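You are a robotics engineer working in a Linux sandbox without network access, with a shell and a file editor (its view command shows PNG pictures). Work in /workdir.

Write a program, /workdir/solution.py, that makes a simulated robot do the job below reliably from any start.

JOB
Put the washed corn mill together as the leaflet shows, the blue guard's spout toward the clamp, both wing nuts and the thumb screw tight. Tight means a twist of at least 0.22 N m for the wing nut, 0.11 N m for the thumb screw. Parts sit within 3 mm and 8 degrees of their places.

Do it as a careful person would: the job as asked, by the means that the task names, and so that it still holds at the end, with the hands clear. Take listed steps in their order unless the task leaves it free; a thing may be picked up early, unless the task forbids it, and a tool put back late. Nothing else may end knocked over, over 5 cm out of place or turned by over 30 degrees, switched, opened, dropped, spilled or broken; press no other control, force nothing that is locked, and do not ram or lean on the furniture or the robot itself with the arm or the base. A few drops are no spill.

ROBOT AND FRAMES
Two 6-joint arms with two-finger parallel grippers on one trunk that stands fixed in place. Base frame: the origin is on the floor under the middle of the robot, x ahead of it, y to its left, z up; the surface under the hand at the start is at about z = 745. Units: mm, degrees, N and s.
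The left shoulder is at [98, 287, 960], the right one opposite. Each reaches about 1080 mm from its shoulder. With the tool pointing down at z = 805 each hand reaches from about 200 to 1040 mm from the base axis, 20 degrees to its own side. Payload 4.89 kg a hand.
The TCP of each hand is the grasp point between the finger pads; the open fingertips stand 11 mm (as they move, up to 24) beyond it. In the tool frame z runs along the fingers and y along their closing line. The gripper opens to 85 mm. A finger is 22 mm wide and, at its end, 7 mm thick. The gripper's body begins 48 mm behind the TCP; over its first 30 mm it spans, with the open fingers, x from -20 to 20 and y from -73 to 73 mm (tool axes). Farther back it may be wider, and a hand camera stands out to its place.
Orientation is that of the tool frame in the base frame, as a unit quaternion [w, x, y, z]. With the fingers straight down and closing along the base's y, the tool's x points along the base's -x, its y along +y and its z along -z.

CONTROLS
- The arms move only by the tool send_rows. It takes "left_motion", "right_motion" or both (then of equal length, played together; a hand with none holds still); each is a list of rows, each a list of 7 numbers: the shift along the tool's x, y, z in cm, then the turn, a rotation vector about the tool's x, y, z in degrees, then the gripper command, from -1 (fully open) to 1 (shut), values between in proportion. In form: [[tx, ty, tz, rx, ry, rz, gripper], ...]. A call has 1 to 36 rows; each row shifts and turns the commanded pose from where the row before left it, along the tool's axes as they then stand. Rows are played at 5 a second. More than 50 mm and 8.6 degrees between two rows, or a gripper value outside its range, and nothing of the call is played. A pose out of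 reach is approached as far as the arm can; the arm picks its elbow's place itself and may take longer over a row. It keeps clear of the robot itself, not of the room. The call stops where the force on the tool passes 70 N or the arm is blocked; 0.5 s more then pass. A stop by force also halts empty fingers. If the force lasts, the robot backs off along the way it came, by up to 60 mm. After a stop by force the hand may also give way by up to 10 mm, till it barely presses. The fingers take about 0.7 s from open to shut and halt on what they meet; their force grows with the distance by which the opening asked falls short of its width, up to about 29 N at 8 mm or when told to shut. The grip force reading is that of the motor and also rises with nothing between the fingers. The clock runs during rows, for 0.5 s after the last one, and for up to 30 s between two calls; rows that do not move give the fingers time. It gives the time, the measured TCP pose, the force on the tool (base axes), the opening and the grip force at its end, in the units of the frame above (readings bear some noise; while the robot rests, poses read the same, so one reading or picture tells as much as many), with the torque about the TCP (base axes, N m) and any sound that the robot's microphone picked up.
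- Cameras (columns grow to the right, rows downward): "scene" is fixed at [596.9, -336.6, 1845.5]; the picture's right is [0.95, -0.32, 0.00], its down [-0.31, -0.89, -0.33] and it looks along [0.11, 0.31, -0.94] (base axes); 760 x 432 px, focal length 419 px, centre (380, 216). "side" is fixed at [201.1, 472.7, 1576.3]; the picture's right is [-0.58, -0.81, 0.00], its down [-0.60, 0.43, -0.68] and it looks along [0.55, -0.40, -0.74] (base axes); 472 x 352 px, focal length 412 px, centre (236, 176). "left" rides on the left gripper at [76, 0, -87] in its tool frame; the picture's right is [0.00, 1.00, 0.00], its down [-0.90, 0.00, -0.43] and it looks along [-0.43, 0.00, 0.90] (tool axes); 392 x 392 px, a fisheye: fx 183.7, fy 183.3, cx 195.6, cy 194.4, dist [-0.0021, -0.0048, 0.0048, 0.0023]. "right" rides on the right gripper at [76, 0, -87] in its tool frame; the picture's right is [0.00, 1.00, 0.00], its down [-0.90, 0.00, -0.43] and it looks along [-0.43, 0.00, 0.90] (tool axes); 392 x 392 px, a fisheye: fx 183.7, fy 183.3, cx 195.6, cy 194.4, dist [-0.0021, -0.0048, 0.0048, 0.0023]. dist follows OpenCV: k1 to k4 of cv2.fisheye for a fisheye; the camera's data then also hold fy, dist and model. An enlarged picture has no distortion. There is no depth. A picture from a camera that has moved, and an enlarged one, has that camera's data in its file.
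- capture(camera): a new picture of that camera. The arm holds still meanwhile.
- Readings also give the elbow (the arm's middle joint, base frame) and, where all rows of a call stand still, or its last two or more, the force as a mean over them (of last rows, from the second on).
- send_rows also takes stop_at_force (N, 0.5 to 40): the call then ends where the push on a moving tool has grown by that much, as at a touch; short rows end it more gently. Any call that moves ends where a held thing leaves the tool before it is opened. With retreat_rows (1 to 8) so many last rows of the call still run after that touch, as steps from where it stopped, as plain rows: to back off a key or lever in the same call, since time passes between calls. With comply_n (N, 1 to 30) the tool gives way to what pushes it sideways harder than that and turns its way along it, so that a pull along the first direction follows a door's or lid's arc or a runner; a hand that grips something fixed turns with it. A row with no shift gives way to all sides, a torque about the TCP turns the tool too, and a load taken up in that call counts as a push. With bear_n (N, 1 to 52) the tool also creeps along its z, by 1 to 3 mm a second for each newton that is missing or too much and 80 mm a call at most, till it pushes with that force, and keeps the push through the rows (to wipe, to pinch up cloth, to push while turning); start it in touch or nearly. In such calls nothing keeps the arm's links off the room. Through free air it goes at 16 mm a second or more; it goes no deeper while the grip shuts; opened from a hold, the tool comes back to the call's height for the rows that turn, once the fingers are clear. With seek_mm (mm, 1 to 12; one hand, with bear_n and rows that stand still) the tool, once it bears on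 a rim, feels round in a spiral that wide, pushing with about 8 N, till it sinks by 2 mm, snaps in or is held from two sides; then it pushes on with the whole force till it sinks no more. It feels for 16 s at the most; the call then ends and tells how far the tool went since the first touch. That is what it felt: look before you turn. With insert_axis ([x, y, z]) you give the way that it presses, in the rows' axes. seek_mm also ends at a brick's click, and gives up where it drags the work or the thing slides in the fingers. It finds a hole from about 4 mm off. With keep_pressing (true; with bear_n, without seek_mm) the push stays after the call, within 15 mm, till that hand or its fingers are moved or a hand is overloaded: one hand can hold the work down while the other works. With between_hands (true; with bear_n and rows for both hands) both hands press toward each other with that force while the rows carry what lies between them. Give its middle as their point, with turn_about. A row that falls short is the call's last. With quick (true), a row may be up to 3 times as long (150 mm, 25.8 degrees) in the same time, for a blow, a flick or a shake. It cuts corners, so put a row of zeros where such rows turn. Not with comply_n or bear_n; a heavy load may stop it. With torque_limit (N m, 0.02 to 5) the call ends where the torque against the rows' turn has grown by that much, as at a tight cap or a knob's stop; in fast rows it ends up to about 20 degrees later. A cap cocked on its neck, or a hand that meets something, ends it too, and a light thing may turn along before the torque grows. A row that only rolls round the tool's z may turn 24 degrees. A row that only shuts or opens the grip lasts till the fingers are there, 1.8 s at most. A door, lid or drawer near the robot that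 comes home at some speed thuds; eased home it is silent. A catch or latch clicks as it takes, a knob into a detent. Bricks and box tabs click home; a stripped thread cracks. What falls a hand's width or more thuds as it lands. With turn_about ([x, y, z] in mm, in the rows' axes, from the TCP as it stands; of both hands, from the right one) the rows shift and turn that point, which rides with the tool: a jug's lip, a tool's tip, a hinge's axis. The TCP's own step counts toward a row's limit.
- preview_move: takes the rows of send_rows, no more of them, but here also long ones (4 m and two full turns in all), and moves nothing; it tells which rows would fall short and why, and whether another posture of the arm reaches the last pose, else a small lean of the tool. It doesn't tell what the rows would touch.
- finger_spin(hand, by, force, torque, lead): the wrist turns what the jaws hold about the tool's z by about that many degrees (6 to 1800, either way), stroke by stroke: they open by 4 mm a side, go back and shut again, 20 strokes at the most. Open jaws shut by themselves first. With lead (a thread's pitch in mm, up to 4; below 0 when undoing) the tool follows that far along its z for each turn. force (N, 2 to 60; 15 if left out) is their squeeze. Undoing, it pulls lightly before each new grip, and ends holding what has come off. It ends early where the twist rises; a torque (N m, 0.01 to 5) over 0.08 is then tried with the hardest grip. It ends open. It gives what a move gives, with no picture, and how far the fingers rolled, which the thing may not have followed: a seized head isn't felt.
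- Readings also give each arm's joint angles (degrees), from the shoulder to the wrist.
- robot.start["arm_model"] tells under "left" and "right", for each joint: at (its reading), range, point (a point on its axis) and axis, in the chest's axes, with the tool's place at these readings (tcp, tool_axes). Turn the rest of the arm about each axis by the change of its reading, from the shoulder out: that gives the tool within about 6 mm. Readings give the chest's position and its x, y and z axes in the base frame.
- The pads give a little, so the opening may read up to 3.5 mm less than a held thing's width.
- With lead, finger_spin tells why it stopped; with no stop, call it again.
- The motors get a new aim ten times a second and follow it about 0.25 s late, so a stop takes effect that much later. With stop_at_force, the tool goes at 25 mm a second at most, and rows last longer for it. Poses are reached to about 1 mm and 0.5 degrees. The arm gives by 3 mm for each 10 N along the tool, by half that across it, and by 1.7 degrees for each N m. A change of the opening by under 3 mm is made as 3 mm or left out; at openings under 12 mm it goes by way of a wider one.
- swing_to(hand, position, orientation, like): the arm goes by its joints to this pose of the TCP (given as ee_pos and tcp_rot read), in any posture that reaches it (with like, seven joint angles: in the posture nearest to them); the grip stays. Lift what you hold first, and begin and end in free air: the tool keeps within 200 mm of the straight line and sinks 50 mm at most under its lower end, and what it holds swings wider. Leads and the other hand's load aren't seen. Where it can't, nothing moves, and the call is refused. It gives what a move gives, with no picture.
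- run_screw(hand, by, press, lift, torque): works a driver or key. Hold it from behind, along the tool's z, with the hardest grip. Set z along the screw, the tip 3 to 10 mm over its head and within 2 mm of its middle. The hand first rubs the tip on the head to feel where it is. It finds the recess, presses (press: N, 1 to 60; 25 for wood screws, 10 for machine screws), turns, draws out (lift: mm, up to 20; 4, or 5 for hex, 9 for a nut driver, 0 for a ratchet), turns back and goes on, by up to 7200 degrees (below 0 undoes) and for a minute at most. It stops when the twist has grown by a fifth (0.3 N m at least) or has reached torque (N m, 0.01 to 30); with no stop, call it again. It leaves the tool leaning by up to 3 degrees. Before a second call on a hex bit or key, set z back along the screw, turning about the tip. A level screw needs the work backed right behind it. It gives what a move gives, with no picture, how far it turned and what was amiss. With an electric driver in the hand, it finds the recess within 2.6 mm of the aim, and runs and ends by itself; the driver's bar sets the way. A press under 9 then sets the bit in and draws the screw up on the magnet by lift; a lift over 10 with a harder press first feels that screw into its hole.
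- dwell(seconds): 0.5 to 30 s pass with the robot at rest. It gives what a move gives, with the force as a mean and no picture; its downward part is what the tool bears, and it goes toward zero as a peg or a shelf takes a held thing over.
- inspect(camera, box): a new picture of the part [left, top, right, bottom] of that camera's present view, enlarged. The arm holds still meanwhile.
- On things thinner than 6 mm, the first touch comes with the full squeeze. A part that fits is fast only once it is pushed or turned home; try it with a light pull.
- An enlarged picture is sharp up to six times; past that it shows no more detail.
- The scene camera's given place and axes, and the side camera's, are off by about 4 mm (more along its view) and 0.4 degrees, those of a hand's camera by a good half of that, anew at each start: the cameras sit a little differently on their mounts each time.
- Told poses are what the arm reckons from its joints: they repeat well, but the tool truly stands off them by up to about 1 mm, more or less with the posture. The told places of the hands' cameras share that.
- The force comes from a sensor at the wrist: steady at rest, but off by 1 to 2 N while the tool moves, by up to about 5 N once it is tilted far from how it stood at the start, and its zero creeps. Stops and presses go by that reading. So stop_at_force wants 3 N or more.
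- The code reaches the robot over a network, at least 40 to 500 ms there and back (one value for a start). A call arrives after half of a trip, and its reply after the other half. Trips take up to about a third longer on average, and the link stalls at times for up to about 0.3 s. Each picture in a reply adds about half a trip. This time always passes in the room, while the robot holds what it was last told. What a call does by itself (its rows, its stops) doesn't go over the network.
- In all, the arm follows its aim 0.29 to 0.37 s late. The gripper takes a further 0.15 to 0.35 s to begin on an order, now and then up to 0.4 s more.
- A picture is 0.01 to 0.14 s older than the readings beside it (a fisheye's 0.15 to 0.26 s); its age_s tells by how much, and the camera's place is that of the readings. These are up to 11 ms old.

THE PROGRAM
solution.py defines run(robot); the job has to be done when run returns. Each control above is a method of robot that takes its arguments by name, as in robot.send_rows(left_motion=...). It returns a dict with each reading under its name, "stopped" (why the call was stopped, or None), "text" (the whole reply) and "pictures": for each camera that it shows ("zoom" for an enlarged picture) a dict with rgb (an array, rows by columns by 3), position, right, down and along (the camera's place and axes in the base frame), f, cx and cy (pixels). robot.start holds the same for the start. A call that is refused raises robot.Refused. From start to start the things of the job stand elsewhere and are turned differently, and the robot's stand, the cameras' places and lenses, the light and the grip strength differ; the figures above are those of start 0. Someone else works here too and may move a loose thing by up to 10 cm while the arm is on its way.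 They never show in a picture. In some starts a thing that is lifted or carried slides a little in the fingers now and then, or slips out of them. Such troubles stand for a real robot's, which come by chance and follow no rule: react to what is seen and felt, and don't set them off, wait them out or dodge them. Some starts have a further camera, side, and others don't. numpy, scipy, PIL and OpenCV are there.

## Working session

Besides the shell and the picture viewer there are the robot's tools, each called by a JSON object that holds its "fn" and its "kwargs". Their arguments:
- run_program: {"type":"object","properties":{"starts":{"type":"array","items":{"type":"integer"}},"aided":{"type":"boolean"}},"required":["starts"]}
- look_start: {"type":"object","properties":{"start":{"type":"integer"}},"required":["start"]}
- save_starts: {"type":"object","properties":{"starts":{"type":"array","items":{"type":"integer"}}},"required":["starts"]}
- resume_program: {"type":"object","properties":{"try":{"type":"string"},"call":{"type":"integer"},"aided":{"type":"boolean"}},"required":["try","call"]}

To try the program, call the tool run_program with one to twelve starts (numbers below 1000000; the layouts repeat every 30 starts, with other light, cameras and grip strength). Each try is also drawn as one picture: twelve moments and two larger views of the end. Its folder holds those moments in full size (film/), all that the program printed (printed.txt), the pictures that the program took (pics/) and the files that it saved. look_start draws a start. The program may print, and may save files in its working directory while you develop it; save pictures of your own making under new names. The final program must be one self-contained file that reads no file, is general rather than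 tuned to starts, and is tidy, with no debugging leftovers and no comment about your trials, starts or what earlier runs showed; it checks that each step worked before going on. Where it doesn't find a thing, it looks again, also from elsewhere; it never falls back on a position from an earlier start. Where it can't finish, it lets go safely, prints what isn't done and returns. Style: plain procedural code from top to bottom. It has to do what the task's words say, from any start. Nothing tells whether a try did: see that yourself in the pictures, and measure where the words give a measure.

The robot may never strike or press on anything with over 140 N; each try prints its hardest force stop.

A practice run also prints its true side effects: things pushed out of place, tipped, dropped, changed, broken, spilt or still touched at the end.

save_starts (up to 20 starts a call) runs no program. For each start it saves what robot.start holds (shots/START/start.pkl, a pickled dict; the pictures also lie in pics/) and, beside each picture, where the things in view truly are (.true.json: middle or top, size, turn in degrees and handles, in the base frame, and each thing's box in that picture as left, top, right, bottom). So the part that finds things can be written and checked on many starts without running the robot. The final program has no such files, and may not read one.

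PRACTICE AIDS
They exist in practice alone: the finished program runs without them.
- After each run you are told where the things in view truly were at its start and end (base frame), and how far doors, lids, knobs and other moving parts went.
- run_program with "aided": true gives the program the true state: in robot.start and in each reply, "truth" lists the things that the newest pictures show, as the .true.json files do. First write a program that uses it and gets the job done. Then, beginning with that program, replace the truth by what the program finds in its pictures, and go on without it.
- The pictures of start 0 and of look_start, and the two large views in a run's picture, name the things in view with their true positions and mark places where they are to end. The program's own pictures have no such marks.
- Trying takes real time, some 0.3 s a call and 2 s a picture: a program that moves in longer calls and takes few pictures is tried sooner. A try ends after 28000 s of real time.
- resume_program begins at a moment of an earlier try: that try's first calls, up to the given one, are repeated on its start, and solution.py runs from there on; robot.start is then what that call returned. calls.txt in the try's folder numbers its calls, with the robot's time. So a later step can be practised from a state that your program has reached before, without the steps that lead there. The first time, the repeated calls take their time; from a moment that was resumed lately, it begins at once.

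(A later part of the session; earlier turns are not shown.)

```bash
cd /workdir && cat src/50_look.py src/55_find.py
```

```text
# ---------------------------------------------------------------- looking

FLAT, SLIDING = np.eye(6)[:, [0, 1, 2, 5]], np.eye(6)[:, [0, 1, 5]]
CLOSING_IN = (3, 2, 1.4, 1, 0.7, 0.5, 0.4, 0.3)
SEEN = 0.3  # the share of a thing's edges that a picture has to confirm


def named(name):
    return next(thing for thing in STATE["things"] if thing["name"] == name)


def middle_of(thing):
    return carry(thing["pose"], thing["model"]["middle"])


def pieces_of(thing):
    return thing.get("pieces", [thing])


def tilt_of(T):
    return angle(T[..., :3, 2], Z)


def picture(hand, point, size):
    """An enlarged picture, size mm across, of a place from where the hand is."""
    tool, lens, load = tool_of(hand), STATE["fisheye"][hand], held_by(hand)
    ray = carry(inv(tool @ STATE["lens"][hand]), point)
    half = np.clip(np.arctan2(size / 2, np.linalg.norm(ray)) * lens["f"], 32, 130)
    middle = unit(ray[:2]) * np.radians(angle(ray, Z)) * lens["f"] + (lens["cx"], lens["cy"])
    middle = np.clip(middle, half, np.array(lens["rgb"].shape[1::-1]) - half - 1)
    reply = STATE["robot"].inspect(camera=hand, box=[int(v) for v in (*(middle - half), *(middle + half))])
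    shot = dict(reply["pictures"]["zoom"], position=(tool @ STATE["lens"][hand])[:3, 3])
    return dict(make_view(shot, hand), load=load, fingers=(tool, opening_of(hand)),
                carried=np.zeros((0, 3)) if load is None else placed(load, "hull"))


def covered(views, thing):
    """The views, with all else that is known to stand near the thing as cover."""
    others = [t for t in STATE["things"] if t["pose"] is not None and not t["hand"]
              and not any(t is piece for piece in pieces_of(thing))]
    near = [placed(t, "hull") for t in others if np.linalg.norm(middle_of(t) - middle_of(thing))
            < t["model"]["radius"] + thing["model"]["radius"] + 120]
    return [dict(v, cover=np.concatenate([*near, v["carried"][:0 if v["load"] is thing else None]]))
            for v in views]


def aimed(hand, eye, target, roll=0.0, aside=-0.2):
    """Tool pose that puts the camera at eye, with the target well beside the fingers."""
    T = turn(Z, heading(target - shoulder(hand)) + roll) @ DOWN
    T = swing(carry(T, unit(Z + aside * X)), target - eye) @ T
    return pose(eye - carry(T, STATE["lens"][hand][:3, 3])) @ T


def viewpoints(hand, thing, count, facing=None, rolls=(0,)):
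    """Tool poses that show a thing well from different sides; the tool keeps its facing where it can."""
    middle, lens = middle_of(thing), STATE["lens"][hand]
    sides = [turn(Z, a)[:3, :3] @ turn(Y, s)[:3, 2] for s, step in ((8, 120), (25, 45), (42, 30), (56, 30))
             for a in range(0, 360, step)]
    eyes = [middle + (140 + 1.5 * thing["model"]["radius"] + more) * side for side in sides for more in (0, 70)]
    poses = [aimed(hand, eye, middle, roll, aside) for eye in eyes for roll in rolls for aside in (-0.2, 0.2)]
    if facing is not None:
        poses += [pose(eye - facing[:3, :3] @ lens[:3, 3], facing[:3, :3]) for eye in eyes]
    points, others, marks = obstacles(), obstacles(pieces_of(thing)), placed(thing, "rough")
    others = others[np.linalg.norm(others - middle, axis=1) < 300]
    options = []
    for T in poses:
        eye = (T @ lens)[:3, 3]
        off_axis = angle(middle - eye, (T @ lens)[:3, 2])
        if off_axis < 38 and slack(hand, T) > 2 and room(hand, T, points) > 14:
            seen = (unhidden(marks, others, eye, middle, 7.0)
                    & past_fingers(marks, eye, T, opening_of(hand)))
            sight = 1.5 * seen.mean() - np.linalg.norm(eye - middle) / 700 - (off_axis / 70) ** 2 - (angle(eye - middle, Z) / 100) ** 3
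            options.append((T, unit(eye - middle), sight))
    chosen, last = [], tool_of(hand) if facing is None else facing
    while options and len(chosen) < count:
        def worth(option):
            T, side, sight = option
            apart = min([angle(side, other) for _, other, _ in chosen] + [55]) / 55
            rolled = min([angle(T[:3, 1], other[:3, 1]) for other, _, _ in chosen] + [90]) / 90
            turning = np.linalg.norm(rotvec(inv(last) @ T))
            return sight + 0.7 * apart + (0.7 * rolled if len(rolls) > 1 else -0.2 * turning)
        chosen.append(max(options, key=worth))
        T, side, _ = chosen[-1]
        options = [o for o in options if angle(o[1], side) > 22 or angle(o[0][:3, 1], T[:3, 1]) > 45]
    return [T for T, _, _ in chosen]


def look_at(hand, thing, count=2, facing=None, rolls=(0,), spare=30):
    """Pictures of a thing from several sides."""
    open_if_empty(hand)
    spots, views = viewpoints(hand, thing, count, facing, rolls), []
    while spots:
        here = joints(hand, tool_of(hand))
        T = spots.pop(int(np.argmin([np.abs(joints(hand, T) - here).max() for T in spots])))
        if travel(hand, T):
            views.append(picture(hand, middle_of(thing), 2 * thing["model"]["radius"] + spare))
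    return views


def patch(thing, point, radius):
    """What lies of a thing within a radius of a point in its frame."""
    model = thing["model"]

    def within(key, reach):
        return np.linalg.norm(model[key] - point, axis=1) < reach

    edges = {key: model[key][within("at", radius)] for key in ("at", "along", "n1", "n2", "sharp")}
    return dict(thing, pieces=[thing], model=dict(
        model, **edges, middle=np.array(point, float), radius=radius,
        skin=model["skin"][within("skin", radius + 60)], rough=model["rough"][within("rough", radius)]))


def track(thing, views, reaches=CLOSING_IN, off=0):
    """The thing's pose near where it is thought to be, and the share of its edges that confirm it."""
    model, views = thing["model"], covered(views, thing)
    T = refine(model, jiggle(model, thing["pose"], views, off) if off else thing["pose"], views, reaches)
    length, share = agreement(model, T, views, reaches[-1])
    if tilt_of(T) < 15:
        level = refine(model, about(carry(T, model["middle"]), swing(T[:3, 2], Z)) @ T, views, reaches[-4:], FLAT)
        if agreement(model, level, views, reaches[-1])[0] > 0.86 * length:
            T = level
    return T, share


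def twirl(thing, T, views):
    """The pose turned about the thing's own axis to the heading that the pictures bear out best."""
    model, views = thing["model"], covered(views, thing)
    poses = T @ turn(Z, np.arange(0, 360 / thing["fold"], 6))
    return max(poses, key=lambda T: agreement(model, T, views, 1.0)[0])


def centre(hand, thing, turning=False):
    """Corrects a thing's place by one picture from where the hand is; tells whether the thing is there.

    It is moved across the line of sight alone, and level rather than up or down."""
    model, middle = thing["model"], middle_of(thing)
    views = covered([picture(hand, middle, 2 * model["radius"] + 20)], thing)
    sight = middle - camera_of(views[0])[:3, 3]
    level = unit(np.cross(sight + 1e-3 * X, Z))
    free = np.array([[*level, 0, 0, 0], [*unit(np.cross(level, sight) * [1, 1, 0.4]), 0, 0, 0], [0, 0, 0, *Z]])
    T = refine(model, thing["pose"], views, CLOSING_IN, free[:3 if turning else 2].T)
    trace("centre", thing, views, T, agreement(model, T, views)[1])
    if agreement(model, T, views)[1] < 0.8 * SEEN:
        return False
    thing["pose"] = T
    return True


def sight(hand, thing, turning):
    """Centres a thing from a spot close by, where neither the hand nor its load hides it."""
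    start, points, load = STATE["aim"][hand], obstacles(), held_by(hand)
    moves = [(0, 0, 0)] + [(r * np.cos(a), r * np.sin(a), up) for r in (18, 36, 65, 95) for up in (0, 30)
                           for a in np.radians(heading(start[:3, 1]) + np.arange(0, 360, 45))]

    def in_sight(T):
        view = dict(camera=hand, told=T @ STATE["lens"][hand], rgb=np.zeros((400, 400)), f=150, c=np.full(2, 200),
                    fingers=(T, opening_of(hand)), load=load, carried=carry(T @ load["grip"], load["model"]["hull"]))
        return len(seen_edges(thing["model"], thing["pose"], covered([view], thing)[0]))

    needed = min(room(hand, start, points) - 2, 8)
    spots = [T for T in pose(moves) @ start
             if all(slack(hand, P) > -1 and room(hand, P, points) > needed for P in straight(start, T, 18))]
    edges = np.array([in_sight(T) for T in spots])
    worth = edges / edges.max(initial=1) - np.array([np.linalg.norm((T - start)[:3, 3]) for T in spots]) / 180
    for k in np.argsort(-worth)[:2]:
        there = np.allclose(spots[k], start) or play(hand, straight(start, spots[k]) + [spots[k]])
        found = there and centre(hand, thing, turning)
        if not (glide(hand, start) and load["hand"]):
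            break
        if found:
            return True
    return False


def grounded(thing, T, views):
    """The pose, moved along the line of sight till the thing rests on the bench, if it nearly does."""
    model = thing["model"]
    points = carry(T, model["hull"])
    floor = floor_under(points)
    gap = np.min(points[:, 2] - floor) - np.clip(T[2, 2] * model["hull"][:, 2].min(), 0, 1)
    if abs(gap) > 4.5 or np.ptp(floor) > 0:
        return T
    sight = np.sum([unit(points.mean(0) - camera_of(view)[:3, 3]) for view in views], 0)
    T = pose((np.clip(gap, -0.5, 0.5) - gap) * sight / sight[2]) @ T
    return refine(model, T, covered(views, thing), CLOSING_IN[2:], SLIDING)


def sight_pads(hand):
    """Pictures of the finger pads, which show roughly how the hand's camera sits."""
    pads = []
    for width in (34, OPEN):
        set_fingers(hand, width)
        rest(hand)
        for side in (0, 180):
            T = tool_of(hand) @ turn(Z, side) @ shift(0, opening_of(hand) / 2, finger_tip(opening_of(hand)))
            view = dict(picture(hand, carry(T, (0, 3, -14)), 55), fingers=None)
            pads.append((T, view, seen_edges(PAD, T, view)))

    def pads_seen(mount):
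        STATE["mount"][hand] = mount
        return sum(edge_offsets(PAD, T, view, k, 0.5)[3].sum() for T, view, k in pads)

    STATE["mount"][hand] = max((shift(x, y) for x in np.arange(-6, 6.1, 0.75) for y in range(-6, 7)), key=pads_seen)
    STATE["pads"][hand] = [(PAD, T, view, 0) for T, view, _ in pads]


def calibrate(hand, thing):
    """Measures how the hand's camera really sits, from the finger pads and views of a thing; gives its height."""
    views = covered(look_at(hand, thing, 4, rolls=(-100, -50, 0, 50, 100)), thing)
    T, share = track(thing, views)
    for reach in (1.5, 1.5, 1.2, 1.2, 1, 1, 0.8, 0.8, 0.6, 0.5, 0.4, 0.4):
        rows, gaps, weights, middle = [], [], [], carry(T, thing["model"]["middle"])
        for model, at, view, loose in STATE["pads"][hand] + [(thing["model"], T, view, 1) for view in views]:
            points, side, offset, merit = edge_offsets(model, at, view, seen_edges(model, at, view), reach)
            camera = camera_of(view)
            local = side @ camera[:3, :3]
            rows.append(np.c_[-local, -np.cross(carry(inv(camera), points), local) / 300,
                              loose * side, loose * np.cross(points - middle, side) / 50])
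            gaps.append(offset)
            weights.append(merit ** 0.5 * 200 / max(len(merit), 200))
        move = robust_step(np.concatenate(rows), np.concatenate(gaps), np.concatenate(weights), reach)
        STATE["mount"][hand] = STATE["mount"][hand] @ pose(move[:3]) @ spin(move[3:6] / 300)
        T = pose(move[6:9]) @ about(middle, spin(move[9:] / 50)) @ T
    thing["pose"] = T
    trace("mount", hand, STATE["mount"][hand][:3, 3], np.degrees(rotvec(STATE["mount"][hand])), T[:3, 3],
          np.array([agreement(m, at, [v])[1] for m, at, v, _ in STATE["pads"][hand]]), agreement(thing["model"], T, views)[1])
    return T[2, 3]
# ---------------------------------------------------------------- searching the bench

TILE, TALLEST = 270, 146
FOUND = 0.65  # what the scores of a search and of a fit have to add up to
TILES = [(x, y) for k, y in enumerate((385, 195, 5, -185, -365)) for x in (-125, 25, 175)[::(-1) ** k]]


def grid_of(x0, x1, y0, y1, step):
    """Points a step apart on a rectangle at z = 0."""
    return np.mgrid[x0:x1:step, y0:y1:step, 0:1].reshape(3, -1).T


def scan(point, skew=0):
    """Two pictures of the bench round a point, from different sides."""
    hand, points, views = nearer_hand(point), obstacles(), []
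    open_if_empty(hand)
    for side in sorted((-95, 95), key=lambda y: abs(point[1] + y - tool_of(hand)[1, 3])):
        poses = (aimed(hand, point + (-back - skew * (side > 0), side, up), point)
                 for back in range(30, 400, 40) for up in (330, 390))
        T = next((T for T in poses if slack(hand, T) > 3 and room(hand, T, points) > 16), None)
        if T is not None and travel(hand, T):
            views.append(picture(hand, point, TILE))
    return views


def chroma(view):
    return view["tone"][..., [0, 2]] - view["tone"][..., 1:2]


def mat_colour(views):
    points = carry(STATE["bench"], grid_of(-140, 140, -420, 420, 10))
    return np.median(np.concatenate([values_at(chroma(v), project(v, points))[in_picture(v, project(v, points))]
                                     for v in views]), 0)


def prepare(view):
    """A picture with a mask for each colour."""
    tints = chroma(view) - STATE["mat colour"].get(view["camera"], 0)
    colours = cdist(tints.reshape(-1, 2), list(PALETTE.values())).argmin(1).reshape(tints.shape[:2])
    masks = {name: colours == k for k, name in enumerate(PALETTE)}
    grey = cv2.cvtColor(view["rgb"], cv2.COLOR_RGB2GRAY)
    odd = np.abs(np.log((grey + 25.0) / (cv2.medianBlur(grey, 41) + 25.0))) > 0.2
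    masks["steel"] |= odd & (masks["mat"] | masks["wood"])  # polished metal mirrors what it lies on, or a lamp
    masks["brass"] |= view["rgb"].min(-1) > 225
    return dict(view, masks={**masks, None: np.ones_like(colours, bool)})


def blot_out(thing, views, colours=tuple(PALETTE)):
    """Takes the colours off all that a known thing covers in the pictures."""
    for view in views:
        pixels, known = project(view, placed(thing, "hull")), np.zeros(view["rgb"].shape[:2], np.uint8)
        known[tuple(pixels[in_picture(view, pixels, 0)].astype(int).T[::-1])] = 1
        for colour in colours:
            view["masks"][colour] &= cv2.morphologyEx(known, cv2.MORPH_CLOSE, np.ones((11, 11))) == 0


def without_known(views, sought):
    """Pictures with masks for the colours of all that is not accounted for."""
    views = [prepare(view) for view in views]
    for thing in STATE["things"] + STATE["furniture"][:2]:
        if thing["pose"] is not None and thing is not sought:
            blot_out(thing, views)
    blot_out(STATE["furniture"][2], views, ["brass", "steel"])  # the wooden stands may pass for metal
    return views


def colourful(model, middles, views, colour):
    """Which places show some of a colour in most of the pictures that take them in."""
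    counts, votes = np.zeros((2, len(middles)))
    for view in views:
        pixels = project(view, middles)
        near = in_picture(view, pixels, -0.2 * model["radius"])
        if near.any():
            size = int(2 * model["radius"] * scale_of(view, middles[near].mean(0)))
            blurred = cv2.blur(np.float32(view["masks"][colour]), (size, size))
            counts += near
            votes += near & (values_at(blurred, pixels) > min(0.07, 1.6 / model["radius"]))
    return votes > 0.6 * counts


def rim_of(model, eye):
    """Some of the edge points that show from about an eye's direction."""
    side = tuple(np.round(5 * unit(eye - model["middle"])))
    if side not in model["rims"]:
        k = outline(model, model["middle"] + unit(np.array(side)) * np.linalg.norm(eye - model["middle"]))
        model["rims"][side] = k[np.linspace(0, len(k) - 1, 70).astype(int)]
    return model["rims"][side]


def sweep(model, attitudes, spots, views, spread, colour=None):
    """How well the pictures bear out a model in each attitude at each spot, from 0 to 1."""
    (edges, fills), counts = np.zeros((2, len(attitudes), len(spots)), np.float32), np.zeros(len(spots), np.float32)
    middles, inner = spots + carry(attitudes[0], model["middle"]), model["hull"][::len(model["hull"]) // 30]
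    for view in views:
        near = np.flatnonzero(in_picture(view, project(view, middles), -0.2 * model["radius"]))
        counts[near] += 1
        for i, A in enumerate(attitudes if len(near) else []):
            body = project(view, spots[near, None] + carry(A, inner))
            fill = np.where(in_picture(view, body), values_at(view["masks"][colour], body), 0.3).mean(1)
            fills[i, near] += fill
            likely = near[fill > 0.28]
            if len(likely):
                T = pose(spots[likely].mean(0)) @ A
                k = rim_of(model, carry(inv(T), camera_of(view)[:3, 3]))
                rim = project(view, spots[likely, None] + carry(A, model["at"][k]))
                edges[i, likely] += closeness(model, k, T, rim, view, spread)
    return edges * np.sqrt(fills) / np.maximum(counts, 2) ** 1.5


def grounds(radius, step):
    """Spots where a thing may lie, and its slope there: level, or leaning on an edge of the mat."""
    bench, local = STATE["bench"], grid_of(-240, 330, -520, 515, step)
    spots = carry(bench, local)
    yield np.c_[spots[:, :2], floor_under(spots)], UPRIGHT
    for out in (X, Y, -X, -Y):
        strip = abs(local @ out - MAT_HALF @ abs(out[:2])) < 0.7 * radius
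        for span in (0.5, 0.8, 1.5):
            yield spots[strip] - MAT_THICK * Z, spin(np.cross(Z, bench[:3, :3] @ out) * np.arctan(MAT_THICK / span / radius))


def guesses(thing, views, spread, count):
    """The likeliest poses of a thing that lies somewhere on the bench."""
    model, lies = thing["model"], []
    for lie in thing["lies"]:
        span = 360 / thing["fold"] if abs(lie[2, 2]) > 0.99 else 360
        lies += list(turn(Z, np.arange(0, span, np.degrees(2 * spread / model["radius"]))) @ lie)
    lies, scores, poses = np.array(lies), [], []
    for spots, slope in grounds(model["radius"], 1.4 * spread):
        attitudes = pose(rot=(slope @ lies)[:, :3, :3]) @ pose(-model["middle"])
        attitudes[:, 2, 3] += lies[:, 2, 3] - carry(attitudes, model["rough"])[..., 2].min(1) + 1
        spots = spots[colourful(model, spots + carry(attitudes[0], model["middle"]), views, thing["colour"])]
        score = sweep(model, attitudes, spots, views, spread, thing["colour"])
        i, j = np.nonzero(score > max(0.15, 0.6 * score.max(initial=0)))
        scores.append(score[i, j])
        poses.append(pose(spots[j]) @ attitudes[i])
    scores, poses, found = np.concatenate(scores), np.concatenate(poses), []
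    middles, axes = carry(poses, model["middle"]), poses[:, :3, 2 if thing["fold"] > 2 else 0]
    for place in thing["not at"]:
        scores[np.linalg.norm(middles - place, axis=1) < 0.5 * model["radius"]] = 0
    least = max(0.15, 0.55 * scores.max(initial=0))
    while len(found) < count and scores.max(initial=0) > least:
        k = scores.argmax()
        found.append(poses[k])
        same = (angle(axes, axes[k]) < 25) & (angle(poses[:, :3, 2], poses[k, :3, 2]) < 15)
        scores *= np.where(np.linalg.norm(middles - middles[k], axis=1) < 0.7 * model["radius"], 0.94 * ~same, 1)
    return found


def find(thing, views):
    """Looks for a thing in pictures of the bench; tells whether it is there."""
    model, best = thing["model"], (FOUND, None)
    spread = max(1.8, model["radius"] / 14)
    for T in guesses(thing, views, spread, 8):
        some = [v for v in views if in_picture(v, project(v, carry(T, model["middle"])), 10)]
        if len(some) > 1:
            T, share = track(dict(thing, pose=T, pieces=[thing]), some, CLOSING_IN[1:5], 1.3 * spread)
            score = sweep(model, [T], np.zeros((1, 3)), some, 1.8, thing["colour"])[0, 0]
            aloft = carry(inv(STATE["bench"]) @ T, model["hull"])[:, 2].min()
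            trace("merit", thing, T, score, share, aloft)
            if -MAT_THICK - 4 - model["radius"] / 6 < aloft < 16:
                best = max(best, (score + share, T), key=lambda option: option[0])
    if best[1] is not None:
        thing["pose"] = best[1]
        blot_out(thing, views)
    return best[1] is not None


def search(thing):
    """Looks for a thing round where it was last, then all over the bench, then once more from other sides."""
    points = list(carry(STATE["bench"], np.c_[TILES, np.zeros(len(TILES))]))
    if thing["pose"] is not None:
        last = np.r_[middle_of(thing)[:2], STATE["bench"][2, 3]]
        points = [last] + sorted(points, key=lambda point: np.linalg.norm(point - last))
    for skew in (0, 120):
        for point in points:
            if find(thing, without_known(scan(point, skew), thing)):
                return True
    return False


def fit_furniture(model, spots, yaws, views, colour=None):
    """The best level pose of a large thing, among some spots and headings."""
    attitudes = turn(Z, yaws)
    scores = sweep(model, attitudes, spots, [prepare(view) for view in views], 6, colour)
    i, j = np.unravel_index(scores.argmax(), scores.shape)
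    trace("furniture", scores.max())
    return refine(model, pose(spots[j]) @ attitudes[i], views, (10, 8, 6, 4, 3, 3, 2), SLIDING)


def furnish(bench, leaflet, unknown):
    """Notes where the bench stands; unknown is how high things may stand on it that are not yet found."""
    STATE["bench"] = bench
    STATE["furniture"] = [dict(model=model, pose=T, hand=None) for model, T in (
        (LEAFLET, leaflet), (TRAY, bench), (FIXTURES, bench),
        (make_model([box(-200, 220, -450, 480, -MAT_THICK, unknown)], 12), bench))[:4 if unknown else 3]]


def survey():
    """Finds the mat, the leaflet and the parts, and measures how the hands' cameras sit."""
    views = []
    for hand, side in HANDS.items():
        ahead = STATE["bench"][:3, 3] + (100, 60 * side, 0)
        travel(hand, aimed(hand, ahead + (-390, 200 * side, 520), ahead))
        views.append(picture(hand, ahead, 1000))
        sight_pads(hand)
        park(hand)
    views.append(make_view(STATE["robot"].capture(camera="scene")["pictures"]["scene"], "scene"))
    spots = carry(STATE["bench"], grid_of(-300, 300, -450, 450, 8))
    bench = STATE["bench"] = fit_furniture(MAT, spots, np.arange(-24, 25, 1.5), views)
    STATE["mat colour"] = {view["camera"]: mat_colour([view]) for view in views}
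    spots = carry(bench @ shift(z=-MAT_THICK), grid_of(120, 380, -300, 300, 8))
    leaflet = fit_furniture(LEAFLET, spots, heading(bench[:3, 0]) + np.arange(-20, 21, 2), views, "steel")
    furnish(bench, leaflet, TALLEST)
    trace("overview", views)

    views = [view for x, y in TILES for view in scan(carry(bench, (x, y, 0)))]
    STATE["mat colour"] = {hand: mat_colour([v for v in views if v["camera"] == hand]) for hand in HANDS}
    body = named("body")
    views = without_known(views, body)
    if not (find(body, views) or search(body)):
        raise RuntimeError("the body was not found")
    level = np.mean([calibrate(hand, body) for hand in HANDS])
    body["pose"][2, 3] = level
    bench = refine(MAT, shift(z=level - bench[2, 3]) @ bench, views, (6, 4, 3, 2, 1.5, 1), SLIDING)
    furnish(bench, refine(LEAFLET, leaflet, views, (6, 4, 3, 2, 1.5, 1), FLAT), TALLEST)
    trace("scanned", views)
    missed = [thing for thing in STATE["things"][1:] if not find(thing, views)]
    for thing in missed:
        search(thing)
    furnish(bench, STATE["furniture"][0]["pose"], 0)
```

```bash
cd /workdir && cat src/60_handle.py src/65_move.py
```

```text
# ---------------------------------------------------------------- choosing a grasp

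BACK_OFF, NUDGE, EASY = 45, 45, 4.5


def level_line(thing):
    """The heading, in a thing's own frame, of the line across its axis that lies level."""
    return heading(np.cross(thing["pose"][2, :3], Z) + 1e-3 * X)


def grasps(thing):
    """Ways to pinch a thing as it lies: tool poses in its frame, the widths there, and costs.

    Slanting fingers may be slid along so that they pinch with their lower corners."""
    pitches = turn(Y, np.arange(-180, 180, 15))
    holds, widths, costs = [], [], []
    for point, width, depths, headings, slope, cost in thing["pinches"]:
        headings = level_line(thing) + np.arange(0, 180, 15) if headings is ANY_WAY else np.array(headings)
        lines = np.concatenate([pose(point) @ turn(Z, np.r_[headings, headings + 180] - 90) @ turn(X, a)
                                for a in {slope, -slope}])
        for (rank, depth), slide in product(enumerate(depths), (0, 7, -7)):
            some = (lines[:, None] @ pitches @ DOWN @ shift(-slide, 0, depth - finger_tip(width))).reshape(-1, 4, 4)
            tools = thing["pose"] @ some
            some = some[(tilt_of(tools) > 110) & (slide * tools[:, 2, 0] <= -abs(slide) / 5)]
            holds.append(some)
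            widths += [width] * len(some)
            costs += [cost + 0.3 * rank + abs(slide) / 7] * len(some)
    holds = np.concatenate(holds)
    behind = -carry(inv(holds), thing["model"]["middle"])[:, 0]  # there the fingers hide it from the camera
    return holds, np.array(widths), costs + np.maximum(behind - 14, 0) / 5


def posture_cost(hand, T, way):
    """Low for a tool that points down or has its camera on top, far from joint limits, at T and on its ways to and from there."""
    left = np.min([slack(hand, P) for P in (T, pose(way) @ T, T @ shift(z=-BACK_OFF))], 0)
    cost = (180 - tilt_of(T)) / 30 - 0.6 * T[..., 2, 0] + 4 / (np.abs(left) + 3) + np.abs(joints(hand, T)[..., 5]) / 250
    return np.where(left > 0, cost, np.inf)


def finger_room(hand, T, width, others, own, way):
    """Best gap for fingers that pinch at T, and how wide they open; way leads the closed hand off."""
    if headroom(T, width) < (0.5 if len(own) else -0.9):
        return -1, width
    closed = min(clearance(hand, pose(s * way) @ T, width, others) for s in (0, 0.3, 0.6, 1))
    best, points = (-1, width), np.concatenate([others, own])
    for spread in (22, 13, 7):
        wide = min(width + spread, OPEN)
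        if best[0] < min(closed, spread / 2):
            gap = min(clearance(hand, T @ shift(z=-back), wide, points) for back in (0, 9, 25, BACK_OFF))
            best = max(best, (min(closed, gap, spread / 2), wide))
    return best


def way_out(thing):
    """The shift that takes a thing off whatever it sits on or in."""
    if thing["name"] == "hopper" and np.linalg.norm(carry(inv(named("body")["pose"]), thing["pose"][:3, 3]) - (45, 0, 55)) < 18:
        return 38 * thing["pose"][:3, 2]
    own, points = placed(thing, "rough"), obstacles(pieces_of(thing))
    near = points[KDTree(own[:, :2]).query(points[:, :2], distance_upper_bound=8)[0] < 8, 2]
    if np.any((near > own[:, 2].min()) & (near < own[:, 2].max())):
        return max(30, near.max() - own[:, 2].min() + 15) * Z
    return np.clip(near[near > own[:, 2].max()].min(initial=np.inf) - own[:, 2].max() - 8, 5, 30) * Z


def plan_move(thing, goals, goal_costs, way, hands=tuple(HANDS), slant=100, fall=0):
    """The best hand, grasp and goal for taking a thing to one of some poses, or None.

    way leads from a goal to where the thing is brought in from; slant limits the tool's lean there;
    fall is how far above the goal it may be let go, where the fingers reach below it."""
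    if thing["hand"]:
        hands, holds, widths, costs = [thing["hand"]], inv(thing["grip"])[None], [thing["width"]], 0
    else:
        holds, widths, costs = grasps(thing)
    picks, places, lift = thing["pose"] @ holds, goals @ holds[:, None], way_out(thing)
    for tried in thing["tried"]:
        costs = costs + 1.5 * (np.abs(picks - tried)[:, :3] < [0.15, 0.15, 0.15, 4]).all((1, 2))
    total = np.full((len(hands), *places.shape[:2]), np.inf)
    for h, hand in enumerate(hands):
        first = np.zeros(1) if thing["hand"] else costs + posture_cost(hand, picks, lift)
        i, j = np.nonzero(np.isfinite(first)[:, None] & (180 - tilt_of(places) < slant))
        rolled = np.abs(joints(hand, places[i, j])[:, 5] - joints(hand, picks)[i, 5])
        total[h, i, j] = first[i] + 1.5 * posture_cost(hand, places[i, j], way) + rolled / 300
    total += goal_costs
    known, clouds, best = {}, {}, None

    def fingers_at(hand, T, width, part, way):
        spot = carry(T, (0, 0, finger_tip(width) - 10))
        key, cell = (hand, width, T.round(1).tobytes()), (spot / 15).round().tobytes()
        if key not in known:
            if cell not in clouds:
                clouds[cell] = obstacles(pieces_of(thing), spot)
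            own = carry(part, thing["model"]["hull"])
            own = np.concatenate([own[np.linalg.norm(own - spot, axis=1) < 48], carry(part, thing["model"]["rough"])])
            known[key] = finger_room(hand, T, width, clouds[cell], own[:0] if thing["hand"] else own, way)
        return known[key]

    for h, i, j in zip(*np.unravel_index(np.argsort(total, None), total.shape)):
        if total[h, i, j] >= (np.inf if best is None else best["cost"] - 0.5):
            break
        gap, wide = (9, OPEN) if thing["hand"] else fingers_at(hands[h], picks[i], widths[i], thing["pose"], lift)
        if gap > 0.4:
            above = shift(z=np.clip(0.6 - headroom(places[i, j], widths[i]), 0, fall))
            gap_there, wide_there = fingers_at(hands[h], above @ places[i, j], widths[i], above @ goals[j], way)
            cost = total[h, i, j] + 3 / (gap + 0.5) + 1 / (max(gap_there, 0) + 1) + above[2, 3]
            if gap_there > (-0.9 if thing["hand"] else 0.2) and (best is None or cost < best["cost"]):
                best = dict(hand=hands[h], hold=holds[i], width=widths[i], wide=wide, goal=goals[j],
                            above=above, wide_there=wide_there, cost=cost)
    return best


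def alike(thing, T):
    """All poses in which a thing fits as it does at T."""
    poses = T @ turn(Z, np.arange(thing["fold"]) * 360 / thing["fold"])
    if thing["two_sided"]:
        poses = np.concatenate([poses, poses @ about(thing["model"]["middle"], turn(X, 180))])
    return poses
# ---------------------------------------------------------------- picking up and setting down


def attitudes_at_rest(thing):
    """The attitudes in which a thing may be set down."""
    hinges = thing["hinges"]
    if hinges is ANY_WAY and thing["hand"]:
        hinges = [heading(thing["grip"][1, :3])]
    elif hinges is ANY_WAY:
        hinges = level_line(thing) + np.arange(0, 180, 180 if 20 < tilt_of(thing["pose"]) < 160 else 60)
    tilts = {sign * tilt for tilt in thing["rests"] for sign in (1, -1)}
    return [turn(X, tilt) @ turn(Z, -hinge) for tilt in tilts for hinge in hinges[:None if tilt else 1]]


def landing(thing, T):
    """How a thing comes to lie that is let go at a pose."""
    points = carry(T, thing["model"]["hull"])
    rights = tilt_of(T) < thing["rights"] + 1
    return about(points[np.argmin(points[:, 2])], swing(T[:3, 2], Z)) @ T if rights else T


def free_rests(thing, attitudes):
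    """Poses in which a thing could be set down on the mat, well clear of the rest."""
    points, model = obstacles([thing]), thing["model"]
    grid = np.mgrid[-120:121:20, -400:401:20].reshape(2, -1).T
    spots = carry(STATE["bench"], np.c_[grid, np.zeros(len(grid))])
    merit = (np.minimum(KDTree(points[:, :2]).query(spots[:, :2])[0], 110)
             + np.minimum((MAT_HALF - np.abs(grid)).min(1), 60)
             + 0.5 * np.minimum(np.max([slack(hand, pose(spots + 30 * Z) @ DOWN) for hand in HANDS], 0), 40)
             - 0.06 * np.linalg.norm(spots - middle_of(thing), axis=1))
    rests = []
    for _ in range(3):
        spot = spots[np.argmax(merit)]
        merit[np.linalg.norm(spots - spot, axis=1) < 110] = -np.inf
        for attitude in attitudes:
            T = attitude @ pose(-model["middle"])
            T = shift(z=-carry(T, model["hull"])[:, 2].min()) @ T
            rests += list(pose(spot) @ turn(Z, np.arange(0, 360, 30)) @ T)
    tree = KDTree(points)
    return np.array([T for T in rests if tree.query(carry(T, model["rough"]))[0].min() > 15
                     and floor_under(carry(T, model["rough"])).min() >= STATE["bench"][2, 3]]).reshape(-1, 4, 4)


def plan_relay(thing, onward, hands, attitudes=None):
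    """A move that sets the thing down so that onward(thing) finds a better way from there."""
    rests, best = free_rests(thing, attitudes or attitudes_at_rest(thing)), None
    rights = tilt_of(rests) < thing["rights"] + 1
    costs = tilt_of(rests) / 20 + 4 * ~rights
    for _ in range(6):
        plan = plan_move(thing, rests, costs, 25 * Z, hands, fall=8) if len(rests) else None
        if plan is None:
            break
        lying = dict(thing, pose=landing(thing, plan["goal"]), hand=None, pieces=[thing])
        after = onward(lying, hands=tuple(HANDS))
        if after is None and rights.any():
            after = plan_move(lying, rests[rights], 20, 25 * Z, fall=8)
        plan["cost"] += 80 if after is None else 2 * after["cost"]
        if best is None or plan["cost"] < best["cost"]:
            best = plan
        if after is not None and after["cost"] < EASY:
            break
        apart = np.linalg.norm(carry(rests - plan["goal"], thing["model"]["middle"]), axis=1)
        costs[(apart < 30) & (angle(rests[:, :3, 2], plan["goal"][:3, 2]) < 40)] += 3
    return best


def recognise(thing, views):
    """The thing's pose near where it is thought to be, or one that looks much alike; and the share seen."""
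    model, middle, found = thing["model"], thing["model"]["middle"], []
    for other in [UPRIGHT, *thing["mistakes"]]:
        guess = dict(thing, pose=thing["pose"] @ about(middle, other), pieces=pieces_of(thing))
        T, share = track(guess, views, CLOSING_IN[1:], 2.5)
        if thing["fold"] < 24 and thing["name"] != "body":
            T, share = track(dict(guess, pose=twirl(guess, T, views)), views, CLOSING_IN[2:])
        length = agreement(model, T, covered(views, guess))[0]
        found.append((length * (1 - 0.25 / max(share, 0.05)) * (0.9 if found else 1), T, share))
        trace("option", thing, T, length, share)
    return max(found, key=lambda option: option[0])[1:]


def locate(thing, hand, facing=None):
    """Measures how a thing lies now, and searches for it if it isn't where it was."""
    for attempt in range(5):
        views = look_at(hand, thing, 2, facing)
        T, share = recognise(thing, views)
        trace("locate", thing, views, T, share)
        if len(views) > 1 and share > max(0.47 - 0.05 * attempt, SEEN):
            thing.update({"pose": grounded(thing, T, views), "not at": []})
            return
        if attempt > 1:
            thing["not at"] = thing["not at"] + [middle_of(thing)]
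        if not search(thing):
            break
        if reach_over(hand, middle_of(thing)) < 5:
            hand, facing = nearer_hand(middle_of(thing)), None
    raise RuntimeError(f"the {thing['name']} could not be found")


def in_hand(thing):
    """Measures how a held thing sits in the fingers; tells whether it could.

    One picture shows depth poorly. So the first, taken before the lift, only centres the thing,
    and the later ones show by how much it has slid since."""
    hand, model = thing["hand"], thing["model"]
    views = covered([picture(hand, middle_of(thing), 2 * model["radius"] + 25)], thing)
    tool = tool_of(hand)
    motions = np.kron(np.eye(2), tool[:3, :3])

    def fit(T, free=motions):
        T = refine(model, T, views, CLOSING_IN, free)
        return (*agreement(model, T, views), T)

    if thing["shown"] is None:
        T = refine(model, thing["pose"], views, CLOSING_IN, motions[:, [0, 1, 3, 5]])
        _, thing["share"], shown = fit(T)
        trace("held", thing, views, T, shown, thing["share"])
        thing.update(pose=T, grip=inv(tool) @ T, shown=inv(tool) @ shown)
        return thing["share"] > SEEN
    before = tool @ thing["shown"]
    fits = [fit(before, motions[:, [0, 1, 2, 4]]), fit(before)]
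    if fits[1][0] < 1.1 * fits[0][0]:
        fits.pop()  # sliding along the pads is the likelier way to move
    if fits[-1][1] < max(0.75 * thing["share"], SEEN):
        pads = tool @ shift(z=finger_tip(thing["width"]) - 6)
        moves = [*turn(Y, range(-90, 91, 6)), *turn(X, range(-24, 25, 8)),
                 *[shift(x, 0, z) for x in range(-9, 10, 3) for z in (-4, 0, 4, 8)]]
        starts = [pads @ M @ inv(pads) @ before for M in moves]
        starts += [before @ turn(Z, a) for a in range(15, 360, 15) if thing["name"] == "auger"]
        starts.sort(key=lambda T: -agreement(model, T, views, 1.0)[0])
        fits += [fit(T) for T in starts[:6]]
    _, share, T = max(fits, key=lambda result: result[0])
    marks = model["middle"] + model["radius"] * np.array([Z, -Z, X * (thing["fold"] < 24)])
    slid = np.linalg.norm(carry(T, marks) - carry(before, marks), axis=1).max() > 1.5
    trace("slid", thing, views, before, T, share, slid)
    sure = share > max(0.62 * thing["share"], SEEN)
    if slid and sure:
        T = T @ inv(before) @ thing["pose"]
        thing.update(pose=T, shown=inv(tool) @ T @ inv(thing["grip"]) @ thing["shown"], grip=inv(tool) @ T)
    return sure


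def let_go(hand, width):
    """Opens the fingers and draws them back."""
    if held_by(hand):
        held_by(hand)["hand"] = None
    set_fingers(hand, width)
    glide(hand, STATE["aim"][hand] @ shift(z=-BACK_OFF))


def pick(thing, plan, lift):
    """Pinches a thing and lifts it; tells whether it is in the hand."""
    hand = plan["hand"]
    thing["tried"].append(thing["pose"] @ plan["hold"])
    set_fingers(hand, plan["wide"])
    if not travel(hand, thing["pose"] @ plan["hold"] @ shift(z=-BACK_OFF)):
        return False
    if not centre(hand, thing):
        return False
    grasp = thing["pose"] @ plan["hold"]
    spare = headroom(grasp, plan["width"])
    low = shift(z=-spare - 0.3) @ grasp if spare < 2.5 else grasp  # the tips brush the mat beside a flat thing
    if glide(hand, low @ shift(z=-20)) and glide(hand, low, 5, stop_at_force=12):
        set_fingers(hand, 0)
        off = (inv(grasp) @ tool_of(hand))[:3, 3]
        trace("shut", hand, off, plan["width"])
        if -4.5 < opening_of(hand) - plan["width"] < 6 and opening_of(hand) > SHUT:
            grip = shift(-off[0], 0, -off[2]) @ inv(plan["hold"])
            thing.update(hand=hand, width=plan["width"], grip=grip, pose=tool_of(hand) @ grip, shown=None)
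            if in_hand(thing):
                if glide(hand, pose(lift) @ STATE["aim"][hand], 20) and thing["hand"]:
                    return True
    let_go(hand, plan["wide"])
    return False


def lower(thing, level, width):
    """Lowers a held thing till it touches, or till the hand is at a level, and lets go."""
    hand = thing["hand"]
    goal = shift(z=level - STATE["aim"][hand][2, 3]) @ STATE["aim"][hand]
    if glide(hand, shift(z=6) @ goal, 4, stop_at_force=8):
        glide(hand, shift(z=-0.5) @ goal, 2, stop_at_force=8)
    let_go(hand, width)
    thing["pose"] = landing(thing, thing["pose"])


def set_down(thing, onward=lambda thing, hands: dict(cost=0)):
    """Sets a held thing down on the mat, if may be so that onward(thing) finds a good way from there."""
    hand = thing["hand"]
    for attitudes in (None, [pose(rot=thing["pose"][:3, :3])]):
        plan = thing["hand"] and plan_relay(thing, onward, None, attitudes)
        trace("plan", thing, plan)
        if plan:
            goal = plan["above"] @ plan["goal"] @ inv(thing["grip"])
            if travel(hand, shift(z=min(thing["model"]["radius"] + 10, 50)) @ goal):
                lower(thing, goal[2, 3], plan["wide_there"])
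    if thing["hand"]:
        points = placed(thing, "rough")
        lower(thing, STATE["aim"][hand][2, 3] - np.min(points[:, 2] - floor_under(points)), thing["width"] + 10)


def plan_nudge(thing):
    """A hand, and the poses at which its shut fingers begin and end a push toward free space; or None."""
    others, own, middle = obstacles([thing], middle_of(thing)), placed(thing, "hull"), middle_of(thing)
    tree, rough = KDTree(others[:, :2]), placed(thing, "rough")
    leans = [UPRIGHT, *[turn(axis, a) for a in (30, -30, 55, -55) for axis in (Y, X)]]

    def freedom(way):
        there = rough + NUDGE * way
        floor = floor_under(there[:, None] + 20 * np.array([X, Y, -X, -Y]))
        blocked = floor_under(there).max() > floor_under(rough).max()
        return min(tree.query(there[:, :2])[0].min(), 70) - 25 * (np.ptp(floor) > 0) - 100 * blocked

    for way in sorted(turn(Z, range(0, 360, 30))[:, :3, 0], key=freedom, reverse=True)[:6]:
        behind = middle - (np.max((middle - own) @ way) + 15) * way
        for lean, roll, hand in product(leans, (90, -90, 0, 180), HANDS):
            A = pose(behind) @ turn(Z, heading(way) + roll) @ lean @ DOWN @ shift(z=-finger_tip(0))
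            stroke = np.array([pose(s * way) @ A for s in np.linspace(0, NUDGE + 8, 6)])
            stroke = shift(z=1.5 - min(headroom(T, 0) for T in stroke)) @ stroke
            ends = stroke[[0, -1]] @ shift(z=-BACK_OFF)
            if (slack(hand, np.r_[stroke, ends]).min() > 0 and clearance(hand, stroke[2], 0, own) < -1
                    and all(clearance(hand, T, 0, own) > 1 for T in (stroke[0], ends[0]))
                    and all(clearance(hand, T, 0, others) > 2 for T in np.r_[stroke, ends])):
                return hand, stroke[0], stroke[-1]
    return None


def nudge(thing):
    """Pushes a thing that can't be pinched where it lies a little way off."""
    plan = plan_nudge(thing)
    trace("nudge", thing["name"], plan and plan[2][:3, 3] - plan[1][:3, 3])
    if plan is not None:
        hand, begin, end = plan
        set_fingers(hand, 0)
        if travel(hand, begin @ shift(z=-BACK_OFF)):
            if glide(hand, begin, 5, stop_at_force=8):
                glide(hand, end, 4, stop_at_force=10)
                moved = (STATE["aim"][hand] - begin)[:3, 3]
                thing["pose"] = pose(moved - 8 * unit(moved)) @ thing["pose"]
            let_go(hand, 0)


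def fetch(thing, onward):
    """Gets a thing into a hand, setting it down on the way if need be, till onward(thing) has a plan."""
    def choose(hands):
        return onward(thing, hands=hands) or plan_relay(thing, onward, hands)

    if thing["pose"] is None and not search(thing):
        raise RuntimeError(f"the {thing['name']} could not be found")
    for _ in range(10):
        if not thing["hand"]:
            first = choose(tuple(HANDS))
            hand = nearer_hand(middle_of(thing)) if first is None else first["hand"]
            locate(thing, hand, None if first is None else thing["pose"] @ first["hold"])
            plan = choose((hand,) if first else tuple(HANDS))
            trace("plan", thing, plan)
            if first is None and plan is None:
                make_room(thing)
            if plan is None or not pick(thing, plan, way_out(thing)):
                continue
        plan = onward(thing, hands=None) if in_hand(thing) else None
        if plan is not None:
            return plan
        set_down(thing, onward)
    raise RuntimeError(f"no hold was found on the {thing['name']}")
```

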